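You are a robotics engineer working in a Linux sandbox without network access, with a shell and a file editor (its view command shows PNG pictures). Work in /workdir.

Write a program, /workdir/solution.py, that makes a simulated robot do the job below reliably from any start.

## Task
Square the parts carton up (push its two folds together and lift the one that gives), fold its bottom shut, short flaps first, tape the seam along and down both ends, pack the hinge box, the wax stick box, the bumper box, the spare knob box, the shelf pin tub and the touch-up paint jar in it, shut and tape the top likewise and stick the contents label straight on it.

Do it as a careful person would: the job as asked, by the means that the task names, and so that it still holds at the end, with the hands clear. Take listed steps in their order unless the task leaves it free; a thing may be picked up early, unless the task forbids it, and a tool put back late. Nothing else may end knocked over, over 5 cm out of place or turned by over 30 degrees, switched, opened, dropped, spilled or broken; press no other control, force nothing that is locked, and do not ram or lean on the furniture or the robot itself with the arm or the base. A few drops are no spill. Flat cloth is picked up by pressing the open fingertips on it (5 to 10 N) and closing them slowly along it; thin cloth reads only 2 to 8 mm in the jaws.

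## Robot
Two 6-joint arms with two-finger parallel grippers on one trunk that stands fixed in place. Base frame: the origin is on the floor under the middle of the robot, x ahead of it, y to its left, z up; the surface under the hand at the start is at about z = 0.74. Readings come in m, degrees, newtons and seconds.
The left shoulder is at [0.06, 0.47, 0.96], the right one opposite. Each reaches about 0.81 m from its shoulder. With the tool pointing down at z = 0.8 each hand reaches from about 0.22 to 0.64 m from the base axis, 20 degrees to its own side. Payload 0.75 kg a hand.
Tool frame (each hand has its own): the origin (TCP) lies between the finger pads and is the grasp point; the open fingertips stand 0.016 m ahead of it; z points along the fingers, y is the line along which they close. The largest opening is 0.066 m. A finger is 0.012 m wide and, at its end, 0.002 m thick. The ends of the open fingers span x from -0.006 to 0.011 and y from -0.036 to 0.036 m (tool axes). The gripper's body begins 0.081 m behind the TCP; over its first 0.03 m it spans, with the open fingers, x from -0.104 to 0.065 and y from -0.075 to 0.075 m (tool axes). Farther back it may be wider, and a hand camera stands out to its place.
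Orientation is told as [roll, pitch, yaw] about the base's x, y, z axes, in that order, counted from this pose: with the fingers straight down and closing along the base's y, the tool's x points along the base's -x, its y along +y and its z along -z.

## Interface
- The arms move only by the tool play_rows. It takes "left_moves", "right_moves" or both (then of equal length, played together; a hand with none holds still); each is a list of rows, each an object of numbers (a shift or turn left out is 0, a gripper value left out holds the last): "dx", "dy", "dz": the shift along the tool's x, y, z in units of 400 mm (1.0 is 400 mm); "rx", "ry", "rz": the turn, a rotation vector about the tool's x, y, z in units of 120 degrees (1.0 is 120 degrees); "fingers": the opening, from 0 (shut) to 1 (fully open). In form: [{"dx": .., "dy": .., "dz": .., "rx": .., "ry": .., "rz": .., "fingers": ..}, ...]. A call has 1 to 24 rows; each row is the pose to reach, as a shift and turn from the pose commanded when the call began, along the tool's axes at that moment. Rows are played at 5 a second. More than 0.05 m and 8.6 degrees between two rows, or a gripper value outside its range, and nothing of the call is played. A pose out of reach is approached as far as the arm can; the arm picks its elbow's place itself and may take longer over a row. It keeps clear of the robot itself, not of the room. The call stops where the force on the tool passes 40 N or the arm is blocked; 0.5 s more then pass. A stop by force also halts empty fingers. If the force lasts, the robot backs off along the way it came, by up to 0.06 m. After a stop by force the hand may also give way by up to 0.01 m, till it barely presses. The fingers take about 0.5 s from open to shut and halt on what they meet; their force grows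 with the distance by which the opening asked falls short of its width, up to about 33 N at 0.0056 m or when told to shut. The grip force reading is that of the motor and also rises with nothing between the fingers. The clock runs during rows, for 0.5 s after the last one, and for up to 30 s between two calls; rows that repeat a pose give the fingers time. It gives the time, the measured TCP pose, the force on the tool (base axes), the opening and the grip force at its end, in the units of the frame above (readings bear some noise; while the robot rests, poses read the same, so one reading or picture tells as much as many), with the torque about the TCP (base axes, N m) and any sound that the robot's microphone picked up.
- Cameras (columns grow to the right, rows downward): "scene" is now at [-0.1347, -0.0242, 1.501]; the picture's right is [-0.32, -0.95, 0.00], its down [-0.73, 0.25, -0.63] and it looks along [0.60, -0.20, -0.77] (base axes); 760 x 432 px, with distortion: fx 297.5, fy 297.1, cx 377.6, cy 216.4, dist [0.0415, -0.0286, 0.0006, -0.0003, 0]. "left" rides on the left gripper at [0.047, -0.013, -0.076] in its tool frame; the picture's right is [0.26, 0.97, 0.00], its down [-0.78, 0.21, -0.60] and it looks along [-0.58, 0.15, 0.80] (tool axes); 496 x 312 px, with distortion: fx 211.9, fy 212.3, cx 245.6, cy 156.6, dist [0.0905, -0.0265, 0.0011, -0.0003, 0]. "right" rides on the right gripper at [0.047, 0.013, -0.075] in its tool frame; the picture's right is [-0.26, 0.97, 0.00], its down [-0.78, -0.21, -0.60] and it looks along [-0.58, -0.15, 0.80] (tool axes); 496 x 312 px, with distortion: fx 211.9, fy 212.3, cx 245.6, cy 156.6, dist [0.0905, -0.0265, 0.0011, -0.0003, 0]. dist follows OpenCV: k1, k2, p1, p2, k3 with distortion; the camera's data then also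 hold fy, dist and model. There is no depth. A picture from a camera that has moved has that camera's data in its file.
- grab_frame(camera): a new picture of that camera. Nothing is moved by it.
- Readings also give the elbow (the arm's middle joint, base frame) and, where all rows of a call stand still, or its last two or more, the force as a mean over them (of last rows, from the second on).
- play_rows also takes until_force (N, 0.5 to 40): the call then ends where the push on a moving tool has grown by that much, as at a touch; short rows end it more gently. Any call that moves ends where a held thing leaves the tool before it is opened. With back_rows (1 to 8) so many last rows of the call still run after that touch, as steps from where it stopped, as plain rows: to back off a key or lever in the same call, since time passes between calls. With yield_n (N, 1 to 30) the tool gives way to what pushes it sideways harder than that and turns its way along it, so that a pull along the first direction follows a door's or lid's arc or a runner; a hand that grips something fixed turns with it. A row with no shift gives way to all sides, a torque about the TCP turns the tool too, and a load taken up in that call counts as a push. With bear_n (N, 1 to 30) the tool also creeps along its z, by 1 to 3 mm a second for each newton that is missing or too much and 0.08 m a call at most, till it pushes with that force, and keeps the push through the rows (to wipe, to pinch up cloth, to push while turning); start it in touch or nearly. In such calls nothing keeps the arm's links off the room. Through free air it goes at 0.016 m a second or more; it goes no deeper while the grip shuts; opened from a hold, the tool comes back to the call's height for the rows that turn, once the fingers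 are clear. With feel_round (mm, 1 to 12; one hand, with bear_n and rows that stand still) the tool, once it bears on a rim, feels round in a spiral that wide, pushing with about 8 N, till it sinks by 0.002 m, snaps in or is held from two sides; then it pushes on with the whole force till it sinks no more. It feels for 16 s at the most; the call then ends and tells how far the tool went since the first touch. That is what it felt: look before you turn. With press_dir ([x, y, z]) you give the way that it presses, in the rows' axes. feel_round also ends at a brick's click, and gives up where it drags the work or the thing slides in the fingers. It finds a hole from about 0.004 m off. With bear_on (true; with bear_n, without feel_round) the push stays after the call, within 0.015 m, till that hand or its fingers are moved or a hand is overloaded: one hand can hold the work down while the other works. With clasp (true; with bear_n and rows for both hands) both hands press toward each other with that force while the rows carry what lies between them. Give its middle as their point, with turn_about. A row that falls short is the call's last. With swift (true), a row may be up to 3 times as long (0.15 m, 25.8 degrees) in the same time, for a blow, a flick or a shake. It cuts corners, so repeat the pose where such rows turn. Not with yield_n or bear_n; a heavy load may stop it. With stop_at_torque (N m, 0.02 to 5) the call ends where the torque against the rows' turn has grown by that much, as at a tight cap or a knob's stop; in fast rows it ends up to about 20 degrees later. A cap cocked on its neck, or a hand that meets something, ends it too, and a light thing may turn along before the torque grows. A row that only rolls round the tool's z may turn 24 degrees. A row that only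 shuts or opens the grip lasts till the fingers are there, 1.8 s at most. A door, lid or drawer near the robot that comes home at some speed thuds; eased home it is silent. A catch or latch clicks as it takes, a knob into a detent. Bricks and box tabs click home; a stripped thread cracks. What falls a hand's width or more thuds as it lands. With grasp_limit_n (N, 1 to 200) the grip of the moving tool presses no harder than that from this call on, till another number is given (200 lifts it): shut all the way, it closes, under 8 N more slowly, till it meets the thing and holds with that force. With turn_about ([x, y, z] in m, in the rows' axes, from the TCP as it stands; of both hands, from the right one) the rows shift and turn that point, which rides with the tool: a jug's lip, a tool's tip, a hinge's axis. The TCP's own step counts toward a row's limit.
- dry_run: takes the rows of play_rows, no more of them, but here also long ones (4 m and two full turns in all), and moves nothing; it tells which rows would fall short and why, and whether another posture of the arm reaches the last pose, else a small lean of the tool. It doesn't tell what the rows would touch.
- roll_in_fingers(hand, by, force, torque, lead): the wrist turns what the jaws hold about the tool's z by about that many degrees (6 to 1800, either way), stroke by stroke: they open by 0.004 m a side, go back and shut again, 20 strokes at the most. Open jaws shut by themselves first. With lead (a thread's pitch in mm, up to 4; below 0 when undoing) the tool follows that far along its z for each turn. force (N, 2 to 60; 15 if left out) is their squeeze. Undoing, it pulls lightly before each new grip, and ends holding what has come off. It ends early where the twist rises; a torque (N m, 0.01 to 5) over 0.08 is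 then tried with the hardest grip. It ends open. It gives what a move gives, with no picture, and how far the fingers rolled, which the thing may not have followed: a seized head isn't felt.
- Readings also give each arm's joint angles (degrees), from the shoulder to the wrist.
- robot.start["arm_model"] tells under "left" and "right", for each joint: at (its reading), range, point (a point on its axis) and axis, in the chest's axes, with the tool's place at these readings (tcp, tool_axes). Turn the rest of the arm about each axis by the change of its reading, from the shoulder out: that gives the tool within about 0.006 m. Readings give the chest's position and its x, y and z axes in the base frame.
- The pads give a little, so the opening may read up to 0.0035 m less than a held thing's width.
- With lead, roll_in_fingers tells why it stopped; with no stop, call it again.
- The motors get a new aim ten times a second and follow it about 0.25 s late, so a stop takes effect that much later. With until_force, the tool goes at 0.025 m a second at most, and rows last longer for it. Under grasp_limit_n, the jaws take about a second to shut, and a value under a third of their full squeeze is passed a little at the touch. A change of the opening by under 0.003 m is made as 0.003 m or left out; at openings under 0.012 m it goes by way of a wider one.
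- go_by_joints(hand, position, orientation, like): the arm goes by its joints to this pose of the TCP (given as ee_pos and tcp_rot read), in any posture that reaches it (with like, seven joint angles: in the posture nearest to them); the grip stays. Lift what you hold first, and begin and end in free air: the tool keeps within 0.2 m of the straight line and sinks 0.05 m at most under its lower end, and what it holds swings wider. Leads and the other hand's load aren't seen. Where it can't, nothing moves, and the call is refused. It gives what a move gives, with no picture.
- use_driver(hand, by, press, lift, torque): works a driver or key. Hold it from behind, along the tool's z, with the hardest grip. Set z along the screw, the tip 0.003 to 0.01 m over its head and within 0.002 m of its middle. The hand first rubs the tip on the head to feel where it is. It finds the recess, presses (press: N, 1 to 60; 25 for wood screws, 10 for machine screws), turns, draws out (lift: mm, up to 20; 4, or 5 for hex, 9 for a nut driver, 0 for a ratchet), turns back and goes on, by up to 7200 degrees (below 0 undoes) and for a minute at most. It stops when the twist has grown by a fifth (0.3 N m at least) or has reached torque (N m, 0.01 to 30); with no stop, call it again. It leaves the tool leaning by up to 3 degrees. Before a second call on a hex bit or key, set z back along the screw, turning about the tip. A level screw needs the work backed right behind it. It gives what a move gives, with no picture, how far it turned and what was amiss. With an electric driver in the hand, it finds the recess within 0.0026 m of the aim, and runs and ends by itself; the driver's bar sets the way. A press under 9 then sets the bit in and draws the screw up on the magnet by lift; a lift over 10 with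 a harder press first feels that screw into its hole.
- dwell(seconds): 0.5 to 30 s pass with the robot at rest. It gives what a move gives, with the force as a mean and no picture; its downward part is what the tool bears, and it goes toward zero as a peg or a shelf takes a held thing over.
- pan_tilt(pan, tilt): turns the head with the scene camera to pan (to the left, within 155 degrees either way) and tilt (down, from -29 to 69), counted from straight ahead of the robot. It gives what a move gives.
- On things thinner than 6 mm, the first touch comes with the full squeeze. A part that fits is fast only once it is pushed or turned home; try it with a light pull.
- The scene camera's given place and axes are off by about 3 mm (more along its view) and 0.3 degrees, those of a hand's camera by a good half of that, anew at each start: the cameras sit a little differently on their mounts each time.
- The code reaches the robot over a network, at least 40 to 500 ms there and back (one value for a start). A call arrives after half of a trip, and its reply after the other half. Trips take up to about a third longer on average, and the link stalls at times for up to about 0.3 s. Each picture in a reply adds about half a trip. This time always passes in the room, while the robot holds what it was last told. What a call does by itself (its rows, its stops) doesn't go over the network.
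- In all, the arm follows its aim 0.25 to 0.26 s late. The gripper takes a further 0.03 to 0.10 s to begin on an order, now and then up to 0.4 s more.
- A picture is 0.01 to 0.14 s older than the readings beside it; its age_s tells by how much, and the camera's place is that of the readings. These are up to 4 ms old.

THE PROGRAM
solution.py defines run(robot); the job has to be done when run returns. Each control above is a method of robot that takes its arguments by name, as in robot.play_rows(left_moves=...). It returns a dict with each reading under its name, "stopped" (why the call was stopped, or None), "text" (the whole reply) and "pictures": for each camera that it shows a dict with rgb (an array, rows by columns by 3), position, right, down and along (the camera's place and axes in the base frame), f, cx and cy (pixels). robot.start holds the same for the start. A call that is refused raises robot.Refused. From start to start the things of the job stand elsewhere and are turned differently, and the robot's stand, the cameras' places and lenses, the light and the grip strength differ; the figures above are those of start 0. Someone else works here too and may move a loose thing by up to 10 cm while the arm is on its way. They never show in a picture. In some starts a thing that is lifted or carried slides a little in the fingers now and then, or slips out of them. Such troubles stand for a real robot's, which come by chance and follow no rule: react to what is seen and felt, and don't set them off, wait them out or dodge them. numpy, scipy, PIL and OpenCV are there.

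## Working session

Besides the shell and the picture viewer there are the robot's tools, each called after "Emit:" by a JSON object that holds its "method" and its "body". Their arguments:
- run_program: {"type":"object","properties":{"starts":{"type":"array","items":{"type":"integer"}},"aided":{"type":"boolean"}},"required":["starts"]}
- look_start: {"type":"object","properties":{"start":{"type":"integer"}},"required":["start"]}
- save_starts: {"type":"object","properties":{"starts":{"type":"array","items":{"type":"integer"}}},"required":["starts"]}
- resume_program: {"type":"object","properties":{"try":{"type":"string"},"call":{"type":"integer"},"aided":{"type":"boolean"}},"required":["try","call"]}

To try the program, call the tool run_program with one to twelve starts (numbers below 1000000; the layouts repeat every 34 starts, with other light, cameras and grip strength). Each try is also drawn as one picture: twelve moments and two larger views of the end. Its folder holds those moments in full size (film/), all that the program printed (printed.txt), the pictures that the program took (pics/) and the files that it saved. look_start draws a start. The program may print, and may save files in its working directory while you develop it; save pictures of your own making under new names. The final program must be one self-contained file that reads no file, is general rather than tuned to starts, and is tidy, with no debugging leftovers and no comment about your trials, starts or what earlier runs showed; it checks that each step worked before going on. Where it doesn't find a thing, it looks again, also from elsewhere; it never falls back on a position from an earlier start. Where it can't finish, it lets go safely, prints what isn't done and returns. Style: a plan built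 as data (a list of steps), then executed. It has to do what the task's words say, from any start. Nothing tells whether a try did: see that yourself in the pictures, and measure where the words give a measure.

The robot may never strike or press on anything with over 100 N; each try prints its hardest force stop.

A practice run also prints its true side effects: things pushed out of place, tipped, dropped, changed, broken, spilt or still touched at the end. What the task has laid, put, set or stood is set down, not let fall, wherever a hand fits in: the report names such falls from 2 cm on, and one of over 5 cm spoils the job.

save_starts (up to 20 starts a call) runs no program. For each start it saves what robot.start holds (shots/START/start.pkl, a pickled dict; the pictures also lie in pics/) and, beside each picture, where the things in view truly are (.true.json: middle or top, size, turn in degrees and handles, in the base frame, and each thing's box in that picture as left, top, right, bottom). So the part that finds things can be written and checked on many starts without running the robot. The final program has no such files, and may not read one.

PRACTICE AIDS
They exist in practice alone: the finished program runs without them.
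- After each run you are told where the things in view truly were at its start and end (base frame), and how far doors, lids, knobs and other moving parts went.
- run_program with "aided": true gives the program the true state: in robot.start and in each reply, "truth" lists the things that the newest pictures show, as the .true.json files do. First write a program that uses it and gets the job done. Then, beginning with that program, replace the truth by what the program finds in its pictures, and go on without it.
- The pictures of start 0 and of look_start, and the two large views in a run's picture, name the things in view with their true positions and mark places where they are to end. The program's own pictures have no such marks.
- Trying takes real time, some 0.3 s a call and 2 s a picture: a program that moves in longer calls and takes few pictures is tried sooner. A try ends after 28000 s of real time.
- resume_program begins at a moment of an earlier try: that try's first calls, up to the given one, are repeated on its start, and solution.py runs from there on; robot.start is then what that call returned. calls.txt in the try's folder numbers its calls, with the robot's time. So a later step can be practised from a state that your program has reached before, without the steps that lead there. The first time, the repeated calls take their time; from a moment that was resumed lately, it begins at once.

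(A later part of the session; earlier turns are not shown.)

```bash
cd /workdir && cat src/world.py src/dev.py src/dev2.py
```

```text
# ---------------------------------------------------------------- what the arms must keep clear of

def block(centre, size, R=np.eye(3)):
    return np.asarray(centre, float), R, np.asarray(size, float) / 2


def stacked(blocks):
    return tuple(np.array(part) for part in zip(*blocks))


def distances(points, stack):
    """Distance from each point to the nearest of the stacked blocks."""
    centre, R, half = stack
    beyond = np.abs((points[None] - centre[:, None]) @ R) - half[:, None]
    return (np.sqrt((np.maximum(beyond, 0) ** 2).sum(2)) + np.minimum(beyond.max(2), 0)).min(0)


def gap_to(balls, stack):
    return float((distances(balls[0], stack) - balls[1]).min())


FINGER_BALLS = 16


@lru_cache(256)
def gripper_balls(hand, opening):
    """The gripper as balls (x, y, z, radius) in the tool frame, the fingers' first."""
    finger = [(0.002, 0.0, 0.011, 0.004), (0.002, 0.0, 0.0, 0.006), (0.001, 0.002, -0.015, 0.008), (0.0, 0.004, -0.032, 0.011),
              (-0.006, 0.008, -0.05, 0.013), (0.006, 0.008, -0.05, 0.013), (-0.012, 0.01, -0.068, 0.014), (0.012, 0.01, -0.068, 0.014)]
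    balls = [(x, side * (opening / 2 + y), z, r) for x, y, z, r in finger for side in (1, -1)]
    balls += [(x, y, z, 0.008) for x in (-0.025, 0.0, 0.025) for y in np.linspace(-0.067, 0.067, 8) for z in (-0.089, -0.105)]
    balls += [(0.047, -0.013 if hand == "left" else 0.013, -0.088, 0.018), (-0.08, 0.0, -0.105, 0.027), (-0.05, 0.0, -0.13, 0.018),
              (0.0, 0.0, -0.135, 0.036), (0.0, 0.0, -0.17, 0.036)]
    return np.array(balls)


def arm_balls(hand, q, opening, held=None, mounts=MOUNT):
    """Centres and radii of balls that fill the arm and what it holds (balls in the tool frame)."""
    points, _, (p, R) = chain(hand, q, mounts)
    tool = gripper_balls(hand, round(opening, 3))
    if held is not None:
        tool = np.vstack([tool, held])
    fore = points[3] + np.linspace(0, 1, 8)[:, None] * (points[2] - points[3])
    upper = points[2] + np.linspace(0.2, 0.8, 4)[:, None] * (points[1] - points[2])
    return (np.vstack([p + tool[:, :3] @ R.T, fore, upper]),
            np.r_[tool[:, 3], 0.036, 0.036, 0.036, 0.034, 0.034, 0.04, 0.05, 0.055, [0.045] * 4])


def gap_between(a, b):
    return float((cdist(a[0], b[0]) - a[1][:, None] - b[1]).min())


CAMERA_PLACE = {"left": vec(0.047, -0.013, -0.076), "right": vec(0.047, 0.013, -0.076)}
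CAMERA_AXIS = {"left": vec(-0.4, 0.1, 0.91), "right": vec(-0.4, -0.1, 0.91)}
ROBOT_BLOCKS = [block((-0.12, 0, 0.72), (0.6, 1.2, 0.2)), block((-0.17, 0, 1.25), (0.14, 0.14, 0.9)),
                block((0.04, 0.47, 0.85), (0.2, 0.18, 0.1)), block((0.04, -0.47, 0.85), (0.2, 0.18, 0.1))]


ROBOT_STACK = stacked(ROBOT_BLOCKS)


def shortest_way(nodes, free):
    """The cheapest chain of joint vectors from nodes[0] to nodes[1] such that free(a, b) holds for each leg, or None."""
    nodes = np.array(nodes)
    weighted = nodes * [1.6, 1.8, 1.3, 0.6, 0.7, 0.4]
    cost = cdist(weighted, weighted) + 0.12 + 0.8 * (np.outer(nodes[:, 4], nodes[:, 4]) < 0)
    checked = set()
    for _ in range(600):
        length, before = dijkstra(cost, indices=1, return_predecessors=True)
        if np.isinf(length[0]):
            break
        way = [0]
        while way[-1] != 1:
            way.append(before[way[-1]])
        for a, b in zip(way, way[1:]):
            if (a, b) not in checked and not free(nodes[a], nodes[b]):
                cost[a, b] = cost[b, a] = np.inf
                break
            checked.add((a, b))
        else:
            return list(nodes[way])
    return None


def way_points(hand, start, goal, rng, count):
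    """Postures worth passing: above and behind both ends, and others raised between them."""
    found = []
    for q in (start, goal):
        p, R = fk(hand, q)
        for shift in (0.05 * Z, 0.11 * Z, 0.2 * Z, -0.05 * R[:, 2], 0.06 * Z - 0.06 * R[:, 2], 0.13 * Z - 0.1 * R[:, 2]):
            try:
                found.append(ik(hand, p + shift, R, near=q))
            except OutOfReach:
                pass
        found += [q + [0, -0.2, 0, 0, 0, 0], q + [0, -0.45, 0.2, 0, 0, 0]]
    found += [start + (goal - start) * k + [0, -up, up / 3, 0, 0, 0] for k in (0.3, 0.5, 0.7) for up in (0.2, 0.45)]
    found += [start + (goal - start) * rng.random() + rng.normal(0, 1, 6) * [0.3, 0.25, 0.3, 0.4, 0.4, 0.5] + [0, -0.25, 0, 0, 0, 0]
              for _ in range(count)]
    return [q for q in found if joint_margin(q) > 6]


def best_of(options, ratings, enough):
    """The option with the best least rating; ratings(option) yields them. The search is content with less as it goes on."""
    best = -0.5, None
    for count, option in enumerate(options):
        least = np.inf
        for rating in ratings(option):
            least = min(least, rating)
            if least <= best[0]:
                break
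        else:
            best = least, option
        if best[0] >= enough * 0.997 ** count:
            break
    if count > 6 or not isinstance(option, int): print('  best', round(best[0], 4), count)  # DEV
    return best


def places_round(x, y, yaw, reach, turns):
    """Places and yaws near these, the nearest first."""
    options = [(dx, dy, turn) for dx in np.arange(reach[0], reach[1], 0.012) for dy in np.arange(reach[2], reach[3], 0.015) for turn in turns]
    return [(vec(x + dx, y + dy, TABLE), yaw + turn) for dx, dy, turn in sorted(options, key=lambda o: np.linalg.norm(o * vec(1, 1, 0.003)))]


class Planner(Rig):
    """A rig that knows what stands around it."""

    def __init__(self, robot):
        super().__init__(robot)
        self.things = {"robot": ROBOT_BLOCKS, "bench": [block((0.8, 0, TABLE - 0.05), (1.2, 3.0, 0.1))]}
        self.rng = np.random.default_rng(0)

    def balls(self, hand, q=None, opening=None, as_read=False):
        arm = self.arm[hand]
        q, opening = arm.goal if q is None else q, arm.opening if opening is None else opening
        return arm_balls(hand, q - as_read * arm.offset, opening, self.held[hand], NOMINAL if as_read else MOUNT)

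    def look(self, camera):
        view = self.picture(camera)
        balls = [arm_balls(hand, arm.q, arm.opening) for hand, arm in self.arm.items()]
        return Sight(view, [np.concatenate(parts) for parts in zip(*balls)])

    def blocks(self, skip=()):
        return [b for name, group in self.things.items() if name not in skip for b in group]

    def gauge(self, hand, opening=None, skip=(), other=True, more=()):
        """A function of the joint angles: the least distance from the arm to the things and to the other arm.

        The robot guards its own body by the joints' readings, so that is checked for the readings as well."""
        stack = stacked(self.blocks(skip) + list(more))
        mate_true, mate_read = self.balls(OTHER[hand]), self.balls(OTHER[hand], as_read=True)

        def room(q):
            true, read = self.balls(hand, q, opening), self.balls(hand, q, opening, True)
            least = min(gap_to(true, stack), gap_to(read, ROBOT_STACK))
            least = min(least, (true[0][FINGER_BALLS:, 2] - true[1][FINGER_BALLS:]).min() - TABLE)
            return min(least, gap_between(true, mate_true) - 0.005, gap_between(read, mate_read)) if other else least

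        return room

    def rate(self, hand, way, fingers, skip=(), more=()):
        """How much room there is along a way, a degree to a joint's limit counting as 1.5 mm."""
        try:
            margin, path = postures_for(hand, way)[0]
        except OutOfReach:
            return -1.0
        room = self.gauge(hand, fingers * FULL_OPENING, skip, False, more)
        return min(0.0015 * margin, *map(room, path[::-2] + path[:1]))

    @staticmethod
    def reach(hand, way):
        """Like rate, for the joints alone."""
        try:
            return 0.0015 * postures_for(hand, way)[0][0]
        except OutOfReach:
            return -1.0

    def rate_both(self, ways, fingers, skip=()):
        """Like rate, for both hands moving in step."""
        least = min(self.rate(hand, ways[hand], fingers[hand], skip) for hand in HANDS)
        for poses in zip(*(ways[hand] for hand in HANDS)) if least > 0 else ():
            for as_read in (False, True):
                least = min(least, 0.004 + gap_between(*(self.balls(hand, ik(hand, *pose[:2]), fingers[hand] * FULL_OPENING, as_read)
                                                         for hand, pose in zip(HANDS, poses))))
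        return least

    def clearance(self, points, skip=()):
        return float(distances(points, stacked(self.blocks(("bench", "carton") + skip))).min())

    def transfer(self, hand, q, fingers=None):
        """Bring the arm to joint angles q through free air."""
        arm = self.arm[hand]
        if fingers is not None and fingers * FULL_OPENING < arm.opening - 0.003:
            self.grip(hand, fingers, 2)
        room = self.gauge(hand, arm.opening if fingers is None else fingers * FULL_OPENING)
        for count in (0, 30, 80, 80):
            ends = [(self.balls(hand, s)[0], min(room(s), 0.03) - 0.003) for s in (arm.goal, q)]

            def fits(s):
                centres = self.balls(hand, s)[0]
                return room(s) >= min([0.03] + [least + 0.15 * np.abs(centres - end).max() for end, least in ends])

            def free(a, b):
                n = int(np.abs(self.balls(hand, a)[0] - self.balls(hand, b)[0]).max() / 0.015 + np.abs(a - b).max() / 0.2) + 2
                return all(fits(a + (b - a) * k / n) for k in sorted(range(1, n), key=lambda k: -(k & -k)))

            way = shortest_way([arm.goal, q] + list(filter(fits, way_points(hand, arm.goal, q, self.rng, count))), free)
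            if way and all(self.leg(hand, b, fingers) for b in way[1:]):
                return
        raise Trouble(f"the {hand} arm finds no free way")

    def leg(self, hand, q, fingers):
        """Go straight by the joints; where the wrist is nearly straight, rows cannot tell the joints' way."""
        path = self.swing_path(hand, q)
        bent = [abs(s[4]) > 0.2 for s in [self.arm[hand].goal] + path]
        first = 0
        while first < len(path):
            last = first + 1
            if bent[first] and bent[last]:
                while last < len(path) and bent[last + 1]:
                    last += 1
                went = self.follow({hand: path[first:last]}, {hand: fingers})
            else:
                while last < len(path) and not bent[last] and (last < first + 6 or abs(path[last - 1][4]) < 0.12):
                    last += 1
                went = self.by_joints(hand, path[last - 1])
                if went is None:
                    went = self.follow({hand: path[first:last]}, {hand: fingers})
            if not went or np.abs(self.arm[hand].q - self.arm[hand].goal).max() > 0.3:
                self.arm[hand].goal = self.arm[hand].q
                return False
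            first = last
        if fingers is not None and abs(fingers * FULL_OPENING - self.arm[hand].opening) > 0.004:
            self.grip(hand, fingers, 2)
        return True

    def make_ready(self, hand, poses, fingers=None):
        """Go to the first of the poses, in the wrist posture that can follow them all."""
        now = self.arm[hand].goal
        _, path = max(postures_for(hand, poses), key=lambda f: min(f[0], 10) - np.abs(f[1][0] - now).sum())
        self.transfer(hand, path[0], fingers)

    def view_from(self, hand, eye, point):
        """Take a picture of a point with a hand's camera from about the place `eye`."""
        now, room, options = self.arm[hand].goal, self.gauge(hand, FULL_OPENING), []
        along = unit(point - eye)
        for spin in range(0, 360, 20):
            R = rot(along, spin) @ frame(along, np.cross(Z + 0.01 * X, along)) @ frame(CAMERA_AXIS[hand], Y).T
            try:
                first = ik(hand, eye - R @ CAMERA_PLACE[hand], R)
            except OutOfReach:
                continue
            options += [(np.abs(q - now).sum(), q) for q in (first, other_wrist(first))
                        if joint_margin(q) > 8 and room(q) > 0.025]
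        if not options:
            raise OutOfReach(f"the {hand} camera cannot look from {np.round(eye, 2)}")
        self.transfer(hand, min(options, key=lambda option: option[0])[1], 1)
        self.call("dwell", seconds=0.5)
        return self.look(hand)
import builtins, pickle, os, json, glob, time, warnings
warnings.simplefilter('ignore')
np.set_printoptions(precision=4, suppress=True, linewidth=170)
_log = open('log.txt', 'w')
def print(*a, **k): builtins.print(*a, **k, file=_log, flush=True)
TRUTH = {}
_call = Rig.call
def _dev_call(self, name, **kw):
    self.n = getattr(self, 'n', 0) + 1
    try: r = _call(self, name, **kw)
    except self.robot.Refused as e:
        print('   >> REFUSED', self.n, name, str(e)[:200], np.round(kw.get('like', [])), np.degrees(self.arm[kw.get('hand', 'left')].angles).round()); raise
    self.fresh = {t['name'].replace('parts carton ', ''): t for t in r.get('truth', []) or []}
    TRUTH.update(self.fresh)
    if 'left_ee_pos' in r:
        odd = [l for l in r["text"].split("\n") if not l.startswith(("time_s", "left_", "right_", "chest", "head", "left joints", "right joints", "truth", "stops so far"))]
        if odd: print("   >>", self.n, [o[:150] for o in odd])
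    return r
Rig.call = _dev_call
def carton(g, tag=''):
    T = g.fresh; s = f'#{g.n} {tag} '
    if 'parts carton' in T: t = T['parts carton']; s += f"C{t['centre']} y{t['yaw']:.0f} t{t['tilt']} "
    for n, t in sorted(T.items(), key=lambda a: a[0].split()[1:]):
        if 'now' in t and (abs(t['now']) > 2.5 or 'wall' in n) and not (n == 'back wall' and 'left wall' in T): s += ''.join(w[0] for w in n.split()[:2]) + f"={t['now']:.0f} "
    print(s)
def show(g, h, tag=''):
    a = g.arm[h]
    print(f"#{g.n} {tag} {h[0]} p{a.pose[0].round(3)} e{((a.pose[0] - a.target[0]) * 1000).round(0)} dq{np.degrees(a.q - a.goal).round(1)} F{a.force.round(0)} o{a.opening}")
def start_id(robot):
    return int(os.getcwd().split('start')[-1].split('_')[0]) if 'start' in os.getcwd() else int(os.environ.get('START', 0))
def flat_frame():
    """A = middle of left fold on the table, u = along walls to the right fold, a = toward the top flaps"""
    f = TRUTH['front bottom flap']; u = -unit(f['axis']); a = unit(np.cross(Z, u))
    m = np.array(f['pivot']) + 0.051 * a; m[2] = TABLE
    return m - 0.12 * u, u, a
def watch(g, n=8, dt=0.5):
    for k in range(n): g.call('dwell', seconds=dt); carton(g, f"t={g.reply['time_s']:.1f}")
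def keepview(g, cam, name):
    v = g.look(cam); pickle.dump(v.__dict__, open(f'view_{name}.pkl', 'wb')); return v
def box_truth(g, say=True):
    """centre, u (left->right wall), a (bottom->top), m (front->back wall) from whatever is in view"""
    T = g.fresh; th = np.radians(next((T[n]['now'] if n != 'back wall' else 180 - T[n]['now'] for n in ('left wall', 'right wall', 'back wall') if n in T), 90))
    e = 0.1725 * vec(np.cos(th), 0, np.sin(th)); P, Q = [], []
    mid = {'front': -e / 2, 'back': e / 2, 'left': vec(-0.1225, 0, 0), 'right': vec(0.1225, 0, 0)}
    for n, t in T.items():
        w = n.split()
        if n == 'parts carton': P.append(mid['front']); Q.append(t['centre'])
        elif w[-1] == 'wall': P.append(mid[w[0]]); Q.append(t['centre'])
        elif w[-1] == 'flap': P.append(mid[w[0]] + vec(0, (0.051 if w[0] in ('front', 'back') else 0.047) * (1 if w[1] == 'top' else -1), 0)); Q.append(t['pivot'])
    if len(P) < 3 and say: return
    P, Q = np.array(P), np.array(Q); r, res = Rotation.align_vectors(Q - Q.mean(0), P - P.mean(0)); R = r.as_matrix()
    c = Q.mean(0) - R @ P.mean(0)
    if say: print(f'   box c{c.round(3)} u{R[:,0].round(2)} a{R[:,1].round(2)} th{np.degrees(th):.0f} n{len(P)} res{res*1000:.1f}')
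    return c, R[:, 0], R[:, 1], R[:, 2], np.degrees(th)
_follow = Rig.follow
def _dev_follow(self, paths, *a, **k):
    n = len(next(iter(paths.values()))); gap = 1
    for i in range(n):
        B = [self.balls(h, paths[h][i] if h in paths else None) for h in HANDS]; gap = min(gap, gap_between(*B))
        B = [self.balls(h, paths[h][i] if h in paths else None, as_read=True) for h in HANDS]
        gap = min(gap, gap_between(*B) + .008, *[gap_to(b, stacked(ROBOT_BLOCKS[:1])) + .004 for b in B])
    m = min(joint_margin(q) for p in paths.values() for q in p)
    if gap < 0.012 or m < 4:
        s = f'   !! call {self.n + 1} gap {gap * 1000:.0f} margin {m:.0f}'; print(s)
        if self.reply['time_s'] < 0: builtins.print(s)
    return _follow(self, paths, *a, **k)
Rig.follow = _dev_follow
def true_grip(g, grip):
    """tool pose in the gun frame, from truth"""
    t = g.fresh.get('red tape gun')
    if not t: return grip
    p, T = g.pose(R); G = T @ grip[1].T; d = G.T @ (np.array(t['centre']) - t['handles'][0])
    G = G @ rot(Y, -np.degrees(np.arctan2(d[2], d[0])))
    o = (np.array(t['handles'][0]) + t['centre'] - G @ vec(.0934, .017, 0)) / 2
    new = G.T @ (p - o), G.T @ T; new[0][1] = 0
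    print('   true  ', new[0].round(4), turn_of(new[1] @ GUN_GRIP[1].T).round(1)); return new
def gun_true(g, K, grip):
    """roller (along, across, up) in the carton frame and lean, from truth"""
    t = g.fresh.get('red tape gun')
    if not t: return 'no truth'
    p, T = g.pose(R); G = T @ grip[1].T; d = unit(np.array(t['centre']) - t['handles'][0]); d0 = G @ unit(vec(.0934, .017, 0))
    G = Rotation.align_vectors([d], [d0])[0].as_matrix() @ G
    r = np.array(t['centre']) + G @ (ROLLER - [.0934, .017, 0]) - K.at(0, 0)
    return f"r({r @ K.along * 1000:.0f},{r @ K.across * 1000:.0f},{r[2] * 1000:.0f}) lean {np.degrees(np.arctan2(G[:, 0] @ K.along, -G[2, 0])):.0f} e{((p - g.target(R)[0]) @ np.column_stack([K.along, K.across, Z]) * 1000).round(0)} F{(g.arm[R].force @ np.column_stack([K.along, K.across, Z])).round(0)} o{g.arm[R].opening}"
def top_picture(g, K, name='top.png'):
    v = g.look('scene'); xs = np.arange(-.16, .16, .0005); cs = np.arange(-.1, .1, .0005)
    P = K.at(0, 0) + xs[None, :, None] * K.along + cs[::-1, None, None] * K.across + .002 * Z
    im = v.sample(v.rgb, v.project(P)).copy(); cv2.imwrite(name, im[..., ::-1])
_picture = Rig.picture
def _dev_picture(self, camera):
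    v = _picture(self, camera)
    if self.reply['time_s'] >= 0:
        os.makedirs('views', exist_ok=True)
        B = [arm_balls(h, a.q, a.opening) for h, a in self.arm.items()]
        pickle.dump(dict(view=v.__dict__, balls=[np.concatenate(p) for p in zip(*B)], truth=dict(self.fresh), pose={h: a.pose for h, a in self.arm.items()}, camera=camera), open(f'views/{self.n:04d}{camera[0]}.pkl', 'wb'))
    return v
Rig.picture = _dev_picture
def check(g, name, thing, *scores):
    T = g.fresh; e = ''
    if isinstance(thing, Item) and name in T: t = T[name]; e = f"{((thing.foot - t['centre'])[:2] * 1000).round()} {0 if thing.round else wrap(thing.yaw - t['yaw'], 180):.0f}" + (f" TILT {t['tilt']}" if t['tilt'] > 5 else '')
    elif name == 'label' and 'contents label' in T: t = T['contents label']; e = f"{((thing.middle - t['centre'])[:2] * 1000).round()} {thing.yaw - t['yaw'] - 90:.0f}"
    elif name == 'tape gun' and 'red tape gun' in T: t = T['red tape gun']; e = f"{((thing.handle - t['handles'][0])[:2] * 1000).round()} {thing.yaw - t['yaw']:.0f}"
    elif name == 'flat carton':
        e = f'at {thing.middle[:2].round(3)} {thing.yaw:.1f}'
        if 'left wall' in T: e += f" err {((thing.at(-.12) - T['left wall']['centre'])[:2] * 1000).round()}"
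    elif name == 'carton':
        e = f'at {thing.centre[:2].round(3)} {thing.yaw:.1f} sh {thing.shear:.0f} fl {np.round(thing.flaps)}'
        try:
            c, u, a, m, th = box_truth(g, False); sh = (90 - th) * np.sign(np.cross(thing.up, u) @ m)
            e += f" err {((thing.centre - c) * 1000).round()} {thing.yaw - azimuth(u):.1f} sh {thing.shear - sh:.1f} true" + ''.join(f" {T[n]['now']:.0f}" for n in sorted(T, key=lambda n: (n.split()[0] in ('front', 'back'), n)) if n.endswith(('top' if thing.stance == UPRIGHT else 'bottom') + ' flap'))
        except Exception: pass
    print(f'#{g.n} see {name} {e}', np.round(scores, 2))
SKIP = ('robot', 'arm', 'reply', 'rng', 'fresh', 'placed_for')
def keep(g, tag=''):
    if g.reply['time_s'] < 0: return
    st = dict(job={k: v for k, v in g.__dict__.items() if k not in SKIP}, arms={h: {k: v for k, v in a.__dict__.items() if k in ('sent', 'goal', 'trim', 'load', 'push', 'point', 'offset')} for h, a in g.arm.items()},
              reply={k: v for k, v in g.reply.items() if k != 'pictures'}, truth=dict(TRUTH), placed_for=getattr(g.placed_for, '__name__', None))
    dump(st, f"/workdir/cache/k{start_id(None)}_{g.reply['time_s']:.1f}.pkl"); print('KEEP', tag, 'time', g.reply['time_s'], 'n', g.n)
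    open('/workdir/cache/index.txt', 'a').write(f"{os.path.basename(os.getcwd())} start {start_id(None)} time {g.reply['time_s']:.1f} n {g.n} {tag}\n")
class _P(pickle.Pickler):
    def reducer_override(s, o):
        if type(o).__name__ in ('Item', 'Feeder', 'Gun', 'Flat', 'Carton', 'Clutter', 'Tube') and not isinstance(o, type): return dict, ({'__class': type(o).__name__, **o.__dict__},)
        return NotImplemented
def dump(o, f): _P(open(f, 'wb')).dump(o)
def revive(o):
    if isinstance(o, dict):
        d = {k: revive(v) for k, v in o.items()}
        if '__class' in d: c = globals()[d.pop('__class')]; x = c.__new__(c); x.__dict__.update(d); return x
        return d
    return type(o)(revive(v) for v in o) if type(o) in (list, tuple) else o
def job(robot):
    g = Job(robot); g.n = 0; g.fresh = {t['name'].replace('parts carton ', ''): t for t in robot.start.get('truth', [])}; TRUTH.update(g.fresh)
    t = getattr(robot, '__dict__', {}).get('kept_time', robot.start['time_s'])
    if t > 0:
        fs = sorted((round(abs(float(f.split('_')[-1][:-4]) - t) * 2), -os.path.getmtime(f), f) for f in glob.glob(f"/workdir/cache/k{start_id(None)}_*.pkl"))
        assert fs and fs[0][0] <= 1, ('no kept state', t)
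        st = revive(pickle.load(open(fs[0][2], 'rb'))); g.__dict__.update(st['job']); TRUTH.update({**st['truth'], **g.fresh}); MOUNT.update(g.fit['mount'])
        for h, a in g.arm.items(): a.__dict__.update(st['arms'][h])
        g.placed_for = getattr(g, st.get('placed_for') or 'x', None)
    if hasattr(g, 'clutter') and not hasattr(g.clutter, 'bare_to'): g.clutter.bare_to = g.mark[1] + .517
    if robot.start['time_s'] < 0:
        globals().update(find_flat=lambda *a: (g.flat, 1), fit_flat=lambda f, v: (f, 1), fit_carton=lambda c, *a, **k: (c, 1), find_gun=lambda *a: (g.gun, 1), fit_gun=lambda f, v: (f, 1),
                         find_label=lambda *a: (g.feeder, 1), fit_label=lambda f, v: (f, 1), find_item=lambda n, *a, **k: (g.items[n], 1), tape_contrast=lambda *a: 1, show=lambda *a: 0, box_truth=lambda *a: 0, fit_grip=lambda p, e, grip, *a: (grip, 1), carton=lambda *a: 0)
        _grip = Rig.grip; Sealer.lag = lambda *a: 0
        def fake(self, hand, opening, rows=4, **o):
            _grip(self, hand, opening, rows); w = opening * .066 if opening else (min([(np.linalg.norm(i.foot - self.pose(hand)[0]), i.size[1]) for i in self.items.values()] + [(.07, .022 if hand == R else .001)])[1]); self.robot.r[hand + '_opening'] = self.arm[hand].opening = w; return w
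        Rig.grip = fake
    return g
def hush(g):
    g.call('pan_tilt', pan=150, tilt=-29); g.call('grab_frame', camera='scene'); g.head = None
def step(g, f, *a, tries=3):
    for k in range(tries):
        try: print(f'== {f.__name__} {a} t={g.reply["time_s"]:.0f}'); return f(*a)
        except Trouble as e:
            print('TROUBLE', repr(e))
            if k == tries - 1: raise
            g.rest(); g.note_items(g.scene(10), [n for n in g.items if n not in g.packed])
def label_true(g, K):
    t = g.fresh.get('contents label')
    if not t: print(g.n, 'label unseen'); return
    c = np.array(t['centre']) - K.at(0, 0)
    print(f"#{g.n} label u{c@K.along*1000:.0f} a{c@K.across*1000:.0f} z{c[2]*1000:.0f} yaw{wrap(t['yaw']+90-K.yaw):.0f} tilt{t['tilt']}", ((np.array(t['foot_top_z']) - K.at(0, 0)[2]) * 1000).round())
def in_carton(g, name):
    t = g.fresh.get(name); K = g.carton
    if not t: print('   unseen', name); return
    c = np.array(t['centre']) - K.at(0, 0); b = BERTHS[name]
    print(f"   IN {name} du{(c@K.along-b.last)*1000:.0f} da{(c@K.across-b.across)*1000:.0f} yaw{wrap(t['yaw']-K.yaw,180):.0f} tilt{t['tilt']}", ((np.array(t['foot_top_z']) - TABLE) * 1000).round())
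def true_item_grip(g, item, grip):
    t = g.fresh.get(item.name)
    if not t: return
    p, T = g.pose(L); G = T @ grip[1].T
    print('   true   ', ((G.T @ (p - t['centre']) + item.size[2] / 2 * Z - grip[0]) * 1000).round(), 'tilt', t['tilt'], 'planned', np.degrees(np.arccos(G[2, 2])).round())
def devrun(robot, last=99, first=None):
    g = job(robot); t0 = time.time()
    try:
        for number, s in list(enumerate(PLAN))[getattr(g, 'done', 0) if first is None else first:last]:
            print(f'== {number} {s.what} t={g.reply["time_s"]:.0f} real {time.time() - t0:.0f}')
            if not g.carry_out(s): print('FAILED', number); builtins.print('FAILED', s.what); break
            g.done = number + 1; keep(g, f'{number} {s.what}')
        g.attempt(Job.rest)
        if g.carton is not None: g.scene(); top_picture(g, g.carton)
    finally: hush(g)
    return g
```

```bash
cd /workdir && for s in 0 8; do echo "#### $s"; sed -n '/^== 8/,$p' runs/085_start$s/log.txt | cut -c1-190 | head -48; done; echo; echo "### ok 13"; sed -n '/^== 8/,/^== 9/p' runs/085_start13/log.txt | cut -c1-190 | tail -22
```

```text
#### 0
== 8 square the carton up t=380 real 463
  best 0.0127 2
  goal [ 0.378 -0.305  0.74 ] -90
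#209 see flat carton at [ 0.468 -0.346] -90.0 [0.47 1.  ]
#210 see flat carton at [ 0.468 -0.346] -90.0 [0.47 1.  ]
#212 see flat carton at [ 0.469 -0.346] -89.9 err [-2. -1.] [0.46 1.  ]
#215 see flat carton at [ 0.387 -0.311] -94.9 err [-2. -0.] [0.48 0.95]
#216 see flat carton at [ 0.387 -0.311] -94.9 err [-2. -0.] [0.48 0.95]
#218 see flat carton at [ 0.387 -0.311] -94.9 err [-2. -0.] [0.46 0.9 ]
#221 see flat carton at [ 0.381 -0.306] -92.6 err [-1. -1.] [0.43 0.96]
#222 see flat carton at [ 0.381 -0.306] -92.6 err [-1. -1.] [0.42 0.96]
#228 see flat carton at [ 0.38  -0.305] -92.5 err [-1. -1.] [0.44 0.94]
#233  l p[ 0.404 -0.091  0.753] e[7. 6. 3.] dq[ 0.9 -0.4  0.2  0.7  0.8 -0.6] F[-2. 12.  4.] o0.0
#233  r p[ 0.355 -0.512  0.769] e[  5. -12.   1.] dq[-1.5 -0.4 -0.6 -0.1 -0.5  0.5] F[ -1. -14.   4.] o0.0659
#233  C[0.391, -0.223, 0.742] y-94 t0 lw=2 
#235  r p[ 0.364 -0.335  0.934] e[ 2. -2.  2.] dq[-0.1 -0.3  0.1 -0.7 -0.3  0.2] F[-1. -1.  8.] o0.0659
#235  C[0.387, -0.229, 0.743] y-93 t1 lw=88 
#236  C[0.386, -0.226, 0.742] y-93 t0 lw=22 
#237  r p[ 0.371 -0.2    0.879] e[ 3. -2. -5.] dq[-0.1  0.8 -0.3 -0.8 -0.2  0.4] F[3. 2. 0.] o0.0659
#237  C[0.386, -0.226, 0.742] y-93 t0 lw=22 
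#239  C[0.386, -0.226, 0.742] y-93 t0 lw=22 
#242 see carton at [ 0.389 -0.226] -93.2 sh -1 fl [-5. -5.] err [ 7. 79. 52.] -0.0 sh -69.8 true 0 -0 -0 [0.71]
#245 see carton at [ 0.389 -0.224] -94.2 sh -3 fl [-2. -6.] err [17. 85. 23.] -17.1 sh -3.0 true -0 -0 [0.67]
#248 see carton at [ 0.389 -0.224] -92.8 sh -2 fl [-4. -6.] err [17. 86. 23.] -15.7 sh -2.1 true -0 -0 [0.6]
#251 see carton at [ 0.389 -0.225] -94.3 sh -2 fl [-1. -5.] err [17. 85. 23.] -17.2 sh -1.9 true -0 -0 [0.65]
Trouble: cannot find the carton lying on its side
#254 see hinge box [2. 1.] 4 [0.91 0.95]
#254 see wax stick box [2. 2.] 1 [0.75 0.77]
#254 see bumper box [2. 3.] 1 [0.69 0.7 ]
#254 see spare knob box [2. 3.] -11 [0.79 0.87]
#254 see shelf pin tub [0. 0.] 0 [0.97 0.94]
#254 see touch-up paint jar [-3. -0.] 0 [0.52 0.87]
  best 0.0127 2
  goal [ 0.378 -0.305  0.74 ] -90
#257 see flat carton at [ 0.614 -0.331] -91.6 [0.26 0.65]
#260 see flat carton at [ 0.409 -0.314] -93.0 [0.25 0.44]
#263 see flat carton at [ 0.615 -0.331] -91.6 [0.28 0.63]
Trouble: cannot find the flat carton
#266 see hinge box [3. 2.] 5 [0.9  0.95]
#266 see wax stick box [2. 2.] 1 [0.75 0.77]
#266 see bumper box [2. 3.] -0 [0.68 0.7 ]
#266 see spare knob box [1. 3.] 83 [0.81 0.86]
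#266 see shelf pin tub [-0. -0.] 0 [0.98 0.96]
#266 see touch-up paint jar [-3. -0.] 0 [0.52 0.86]
  best 0.0127 2
  goal [ 0.378 -0.305  0.74 ] -90
#269 see flat carton at [ 0.615 -0.331] -91.6 [0.26 0.63]
#272 see flat carton at [ 0.409 -0.314] -92.9 [0.26 0.44]
#### 8
== 8 square the carton up t=475 real 494
  best 0.0125 0
  goal [ 0.39  -0.305  0.74 ] -90
#217 see flat carton at [ 0.477 -0.359] -86.1 [0.51 1.  ]
#218 see flat carton at [ 0.477 -0.359] -86.1 [0.51 1.  ]
#220 see flat carton at [ 0.477 -0.359] -86.1 err [ 1. -1.] [0.51 1.  ]
#223 see flat carton at [ 0.397 -0.302] -83.5 err [ 1. -1.] [0.42 0.94]
#224 see flat carton at [ 0.397 -0.302] -83.6 err [ 1. -1.] [0.43 0.94]
#226 see flat carton at [ 0.397 -0.302] -83.5 err [ 1. -1.] [0.43 0.94]
#229 see flat carton at [ 0.394 -0.307] -87.3 err [ 1. -2.] [0.48 0.95]
#230 see flat carton at [ 0.394 -0.307] -87.3 err [ 1. -2.] [0.48 0.96]
#235 see flat carton at [ 0.394 -0.307] -87.3 err [ 1. -1.] [0.47 0.94]
#241  l p[ 0.398 -0.092  0.752] e[7. 6. 1.] dq[ 0.9 -0.4  0.5 -0.2  0.2  1. ] F[0. 8. 3.] o0.0
#241  r p[ 0.384 -0.517  0.768] e[  3. -13.   1.] dq[-1.6 -0.5 -0.3 -0.2 -0.8  0.7] F[  4. -15.  -1.] o0.066
#241  C[0.391, -0.226, 0.742] y-87 t0 lw=2 
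#243  r p[ 0.379 -0.34   0.933] e[ 0. -4.  1.] dq[-0.4 -0.5  0.5 -0.2 -0.4 -0.5] F[ 0. -1. 10.] o0.0653
#243  C[0.389, -0.23, 0.743] y-87 t0 lw=88 
#244  C[0.389, -0.228, 0.742] y-87 t0 lw=23 
#245  r p[ 0.373 -0.206  0.88 ] e[ 1. -4. -3.] dq[-0.3  0.1  0.6 -0.7 -0.6  0.4] F[-2. -4. -1.] o0.0653
#245  C[0.389, -0.228, 0.742] y-87 t0 lw=23 
#247  C[0.389, -0.228, 0.742] y-87 t0 lw=23 
#250 see carton at [ 0.346 -0.344] -85.8 sh 5 fl [-3. 10.] err [-48. -38.  50.] 0.7 sh -62.6 true 0 -0 0 [0.68]
#253 see carton at [ 0.383 -0.179] -80.2 sh 8 fl [ -1. -11.] err [ -2. 132.  21.] -9.2 sh 7.6 true -0 0 [0.69]
#256 see carton at [ 0.394 -0.175] -79.8 sh 7 fl [-0. -2.] err [  9. 136.  21.] -8.9 sh 6.5 true -0 0 [0.67]
#259 see carton at [ 0.348 -0.348] -87.4 sh 4 fl [ 1. 13.] err [-37. -38.  22.] -16.5 sh 4.2 true -0 0 [0.72]
Trouble: cannot find the carton lying on its side
#262 see hinge box [ 4. -1.] 3 [0.86 0.94]
#262 see wax stick box [4. 0.] -0 [0.74 0.75]
#262 see bumper box [-6. 10.] 76 [0.42 0.73]
#262 see spare knob box [2. 0.] -63 [0.83 0.9 ]
#262 see shelf pin tub [ 5. -1.] 0 [0.6  0.88]
#262 see touch-up paint jar [-1. -2.] 0 [0.5  0.91]
  best 0.0125 0
  goal [ 0.39  -0.305  0.74 ] -90
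#265 see flat carton at [ 0.271 -0.147] -89.3 [0.22 0.37]
#268 see flat carton at [ 0.272 -0.143] -89.5 [0.23 0.37]
#271 see flat carton at [ 0.271 -0.145] -89.4 [0.23 0.35]
Trouble: cannot find the flat carton
#274 see hinge box [ 3. -1.] 4 [0.91 0.94]
#274 see wax stick box [4. 0.] -0 [0.75 0.76]
#274 see bumper box [4. 2.] 1 [0.41 0.73]
#274 see spare knob box [4. 1.] 12 [0.83 0.91]
#274 see shelf pin tub [ 5. -1.] 0 [0.59 0.87]
#274 see touch-up paint jar [ 0. -1.] 0 [0.53 0.89]
  best 0.0125 0
  goal [ 0.39  -0.305  0.74 ] -90
#277 see flat carton at [ 0.271 -0.145] -89.4 [0.23 0.35]
#280 see flat carton at [ 0.272 -0.146] -89.3 [0.23 0.35]

### ok 13
== 8 square the carton up t=476 real 517
  best 0.0127 2
  goal [ 0.378 -0.305  0.74 ] -90
#211 see flat carton at [ 0.468 -0.347] -89.9 [0.47 1.  ]
#212 see flat carton at [ 0.468 -0.348] -90.0 [0.48 1.  ]
#214 see flat carton at [ 0.468 -0.347] -90.0 err [-2. -2.] [0.48 1.  ]
#217 see flat carton at [ 0.382 -0.306] -90.8 err [-1. -2.] [0.42 0.98]
#218 see flat carton at [ 0.382 -0.306] -90.8 err [-1. -2.] [0.42 0.98]
#224 see flat carton at [ 0.382 -0.306] -90.7 err [-2. -2.] [0.43 0.98]
#232  l p[ 0.401 -0.092  0.753] e[10.  5.  2.] dq[ 0.9 -0.1 -0.1  0.4  0.1  0.3] F[-1.  9.  4.] o0.0
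#232  r p[ 0.36  -0.513  0.769] e[  2. -12.   2.] dq[-1.7 -0.5 -0.3 -0.1 -0.5  0.2] F[ -1. -13.   2.] o0.066
#232  C[0.388, -0.223, 0.742] y-91 t0 lw=2 
#234  r p[ 0.367 -0.339  0.934] e[ 3. -5.  1.] dq[-0.6 -0.3  0.1 -0.6 -0.2 -0. ] F[ 0. -3. 15.] o0.0657
#234  C[0.386, -0.227, 0.743] y-91 t0 lw=87 
#235  C[0.386, -0.227, 0.742] y-90 t0 lw=86 
#236  r p[ 0.372 -0.205  0.884] e[ 6. -5.  1.] dq[-0.7  0.1 -0.4 -1.   0.3  0.1] F[-5. -6.  2.] o0.0657
#236  C[0.39, -0.225, 0.742] y-90 t0 lw=135 
#238  C[0.388, -0.227, 0.742] y-90 t0 lw=86 
#241 see carton at [ 0.386 -0.234] -90.0 sh 4 fl [0. 0.] err [-2. -1. -1.] -0.0 sh -0.2 true 0 -0 0 [0.92]
KEEP 8 square the carton up time 559.1 n 241
== 9 stand the carton bottom up t=559 real 624
```

```bash
cd /workdir && for f in runs/08[45]_start*/log.txt; do echo -n "$(echo $f | cut -d/ -f2) "; sed -n '/^== 8/,/^== 9/p' $f | grep -A4 "r p\[ 0.3.. *-0.3.* 0.93" | head -5 | sed 's/dq\[[^]]*\]//; s/C\[[^]]*\]//; s/#[0-9]*//' | tr -s ' ' | tr '\n' '|'; echo; done; cat src/carton.py
```

```text
084_start1 
084_start12 
084_start18  r p[ 0.356 -0.339 0.933] e[ 1. -1. 1.] F[ 4. -1. 14.] o0.0659| y-89 t0 lw=88 | y-89 t0 lw=87 | r p[ 0.355 -0.206 0.884] e[ 2. -3. 1.] F[-3. -4. 8.] o0.0659| y-89 t0 lw=135 |
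084_start2  r p[ 0.365 -0.365 0.933] e[ 0. -2. 1.] F[-3. -3. 8.] o0.0659| lw=88 | lw=86 | r p[ 0.36 -0.233 0.883] e[ 2. -4. 0.] F[-5. -6. 5.] o0.0659| lw=135 |
084_start3  r p[ 0.376 -0.331 0.933] e[ 0. -2. 1.] F[ 5. -1. 14.] o0.0659| lw=87 | lw=86 | r p[ 0.375 -0.198 0.884] e[ 2. -4. 1.] F[-3. -4. 1.] o0.0659| lw=135 |
084_start6  r p[ 0.339 -0.381 0.933] e[ 0. -2. 1.] F[ 1. -2. 15.] o0.0659| y-92 t0 lw=88 | y-92 t0 lw=88 | r p[ 0.344 -0.249 0.884] e[ 1. -5. 0.] F[-6. -5. 4.] o0.0659| y-92 t0 lw=135 |
085_start0  r p[ 0.364 -0.335 0.934] e[ 2. -2. 2.] F[-1. -1. 8.] o0.0659| y-93 t1 lw=88 | y-93 t0 lw=22 | r p[ 0.371 -0.2 0.879] e[ 3. -2. -5.] F[3. 2. 0.] o0.0659| y-93 t0 lw=22 |
085_start10  r p[ 0.38 -0.336 0.934] e[ 1. -1. 2.] F[-3. -2. 12.] o0.066| y-89 t0 lw=90 | y-89 t0 lw=89 | r p[ 0.381 -0.205 0.884] e[ 3. -5. 1.] F[-5. -5. 3.] o0.0657| y-89 t0 lw=135 |
085_start11 
085_start13  r p[ 0.367 -0.339 0.934] e[ 3. -5. 1.] F[ 0. -3. 15.] o0.0657| y-91 t0 lw=87 | y-90 t0 lw=86 | r p[ 0.372 -0.205 0.884] e[ 6. -5. 1.] F[-5. -6. 2.] o0.0657| y-90 t0 lw=135 |
085_start14 
085_start15 
085_start16  r p[ 0.368 -0.366 0.934] e[ 1. -3. 1.] F[-2. -3. 10.] o0.0659| y-87 t0 lw=87 | y-87 t0 lw=86 | r p[ 0.362 -0.232 0.884] e[ 2. -4. 1.] F[-3. -4. 2.] o0.0659| y-87 t0 lw=135 |
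085_start4  r p[ 0.367 -0.338 0.933] e[ 2. -1. 1.] F[ 4. 0. 12.] o0.0656| y-92 t0 lw=88 | y-92 t0 lw=87 | r p[ 0.371 -0.204 0.884] e[ 4. -2. 1.] F[-3. -5. 0.] o0.0656| y-92 t0 lw=135 |
085_start5 
085_start7 
085_start8  r p[ 0.379 -0.34 0.933] e[ 0. -4. 1.] F[ 0. -1. 10.] o0.0653| y-87 t0 lw=88 | y-87 t0 lw=23 | r p[ 0.373 -0.206 0.88 ] e[ 1. -4. -3.] F[-2. -4. -1.] o0.0653| y-87 t0 lw=23 |
085_start9 


# ---------------------------------------------------------------- the carton

LENGTH, WIDTH, HEIGHT, BOARD = 0.24, 0.17, 0.101, 0.004
LONG_FLAP, SHORT_FLAP = 0.085, 0.082


def tip(p, R):
    """The tool pose that puts the fingertips at p."""
    return p - 0.016 * R[:, 2], R


# The dark lines on the flat carton: the slots between its flaps, its creases and the edges that face the robot.
FLAT_LINES = np.array([(x, y, TABLE + z) for x, y, z in (
    (-0.035, 0.052, 0.011), (-0.035, 0.128, 0.011), (-0.035, -0.052, 0.011), (-0.035, -0.128, 0.011),
    (-0.2, 0.047, 0.008), (-0.04, 0.047, 0.012), (-0.2, -0.047, 0.008), (-0.04, -0.047, 0.012),
    (-0.03, 0.051, 0.013), (0.2, 0.051, 0.013), (-0.03, -0.051, 0.013), (0.2, -0.051, 0.013),
    (-0.2, -0.134, 0.005), (0.2, -0.136, 0.007), (-0.206, -0.13, 0.004), (-0.206, 0.13, 0.004))])


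class Flat:
    """The carton lying flat: its middle and the direction from its left fold to its right one."""

    def __init__(self, middle, yaw):
        self.middle, self.yaw, self.along = vec(*middle[:2], TABLE), yaw, heading(yaw)

    def at(self, along, across=0.0, up=0.0):
        return self.middle + rot(Z, self.yaw) @ vec(along, across, up)

    def surface(self):
        return np.array([self.at(x, y, 0.007) for x, y, _ in border((LENGTH + WIDTH, 0.272))])

    def blocks(self):
        return [block(self.at(0, 0, 0.007), (LENGTH + WIDTH, 0.272, 0.014), rot(Z, self.yaw))]


LYING, ON_FLAPS, UPRIGHT = "lying on its side", "standing on its open flaps", "standing on its bottom"


class Carton:
    """The opened carton: the place of its middle, its long direction, how it stands, and its upper flaps' angles.

    Lying, its upper end is the one toward the robot. Shear is by how much its corners are off the square."""

    def __init__(self, place, yaw, stance, flaps=(0, 0), shear=0.0):
        self.yaw, self.stance, self.flaps, self.shear = yaw, stance, tuple(flaps), shear
        level = {LYING: 0.002 + (WIDTH + 0.002) / 2 * np.cos(np.radians(shear)), ON_FLAPS: 0.137, UPRIGHT: 0.052}[stance]
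        self.centre, self.along = vec(*place[:2], TABLE + level), heading(yaw)
        self.up = heading(yaw - 90) if stance == LYING else Z
        self.across = np.cross(self.up, self.along)
        self.slant = rot(self.up, -shear) @ self.across

    def at(self, along, across, up=0.0):
        """A point given from the middle of the upper rim."""
        return self.centre + along * self.along + across * self.slant + (HEIGHT / 2 + up) * self.up

    def with_flaps(self, short, long):
        return Carton(self.centre, self.yaw, self.stance, (short, long), self.shear)

    def hinge(self, kind, side):
        """Middle of an upper flap's crease, and the way in which that flap folds."""
        if kind == "short":
            return self.at(side * (LENGTH / 2 + 0.001), 0, -BOARD), side * np.cross(self.up, self.slant)
        return self.at(0, side * (WIDTH / 2 + 0.001)), -side * self.across

    def sides(self):
        """For each wall: its crease, its axes, its width and depth, and its flap's axes and length."""
        for kind, span, reach, angle in zip(("short", "long"), (WIDTH, LENGTH), (SHORT_FLAP, LONG_FLAP), self.flaps):
            for side in (1, -1):
                hinge, inward = self.hinge(kind, side)
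                axes = np.column_stack([inward, np.cross(self.up, inward), self.up])
                depth = (hinge - self.centre) @ self.up + (0.052 if self.stance == UPRIGHT else HEIGHT / 2 + reach)
                yield hinge, axes, span, depth, rot(axes[:, 1], angle) @ axes, reach

    def blocks(self):
        return [b for hinge, axes, span, depth, flap, reach in self.sides()
                for b in (block(hinge - depth / 2 * self.up, (BOARD, span, depth), axes),
                          block(hinge + reach / 2 * flap[:, 2], (BOARD, span - 0.005, reach), flap))]

    def points(self):
        """For each wall, both ends of its foot, of its crease and of its flap's free edge."""
        out = []
        for hinge, axes, span, depth, flap, reach in self.sides():
            outside, half = hinge - 0.003 * axes[:, 0], (span / 2 + 0.003) * axes[:, 1]
            edge = hinge + reach * flap[:, 2] - 0.001 * flap[:, 0]
            out += [middle + end * half for middle in (outside - depth * self.up, outside, edge) for end in (1, -1)]
        return np.array(out)

    def edges(self):
        """Those that can be seen as edges, as pairs of indices into points()."""
        pairs = []
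        for wall in range(4):
            angle, covered = self.flaps[wall // 2], wall < 2 and self.flaps[1] > 70
            own = [(0, 1), (0, 2)] + ([(2, 3)] if angle > 25 else []) + ([] if covered or wall > 1 and angle > 80 else [(2, 4), (3, 5), (4, 5)])
            pairs += [(6 * wall + a, 6 * wall + b) for a, b in own]
        return pairs

    def surface(self):
        """Points spread over all its edges."""
        points = self.points()
        return np.vstack([np.linspace(points[6 * wall + a], points[6 * wall + b], 9)
                          for wall in range(4) for a, b in ((0, 1), (0, 2), (2, 3), (2, 4), (4, 5))])


def on_flap(hinge, inward, angle, radius, off=0.0):
    """The point at radius from a flap's crease, off its outer face, when it is folded by angle."""
    c, s = np.cos(np.radians(angle)), np.sin(np.radians(angle))
    return hinge + radius * (c * Z + s * inward) + off * (s * Z - c * inward)
```

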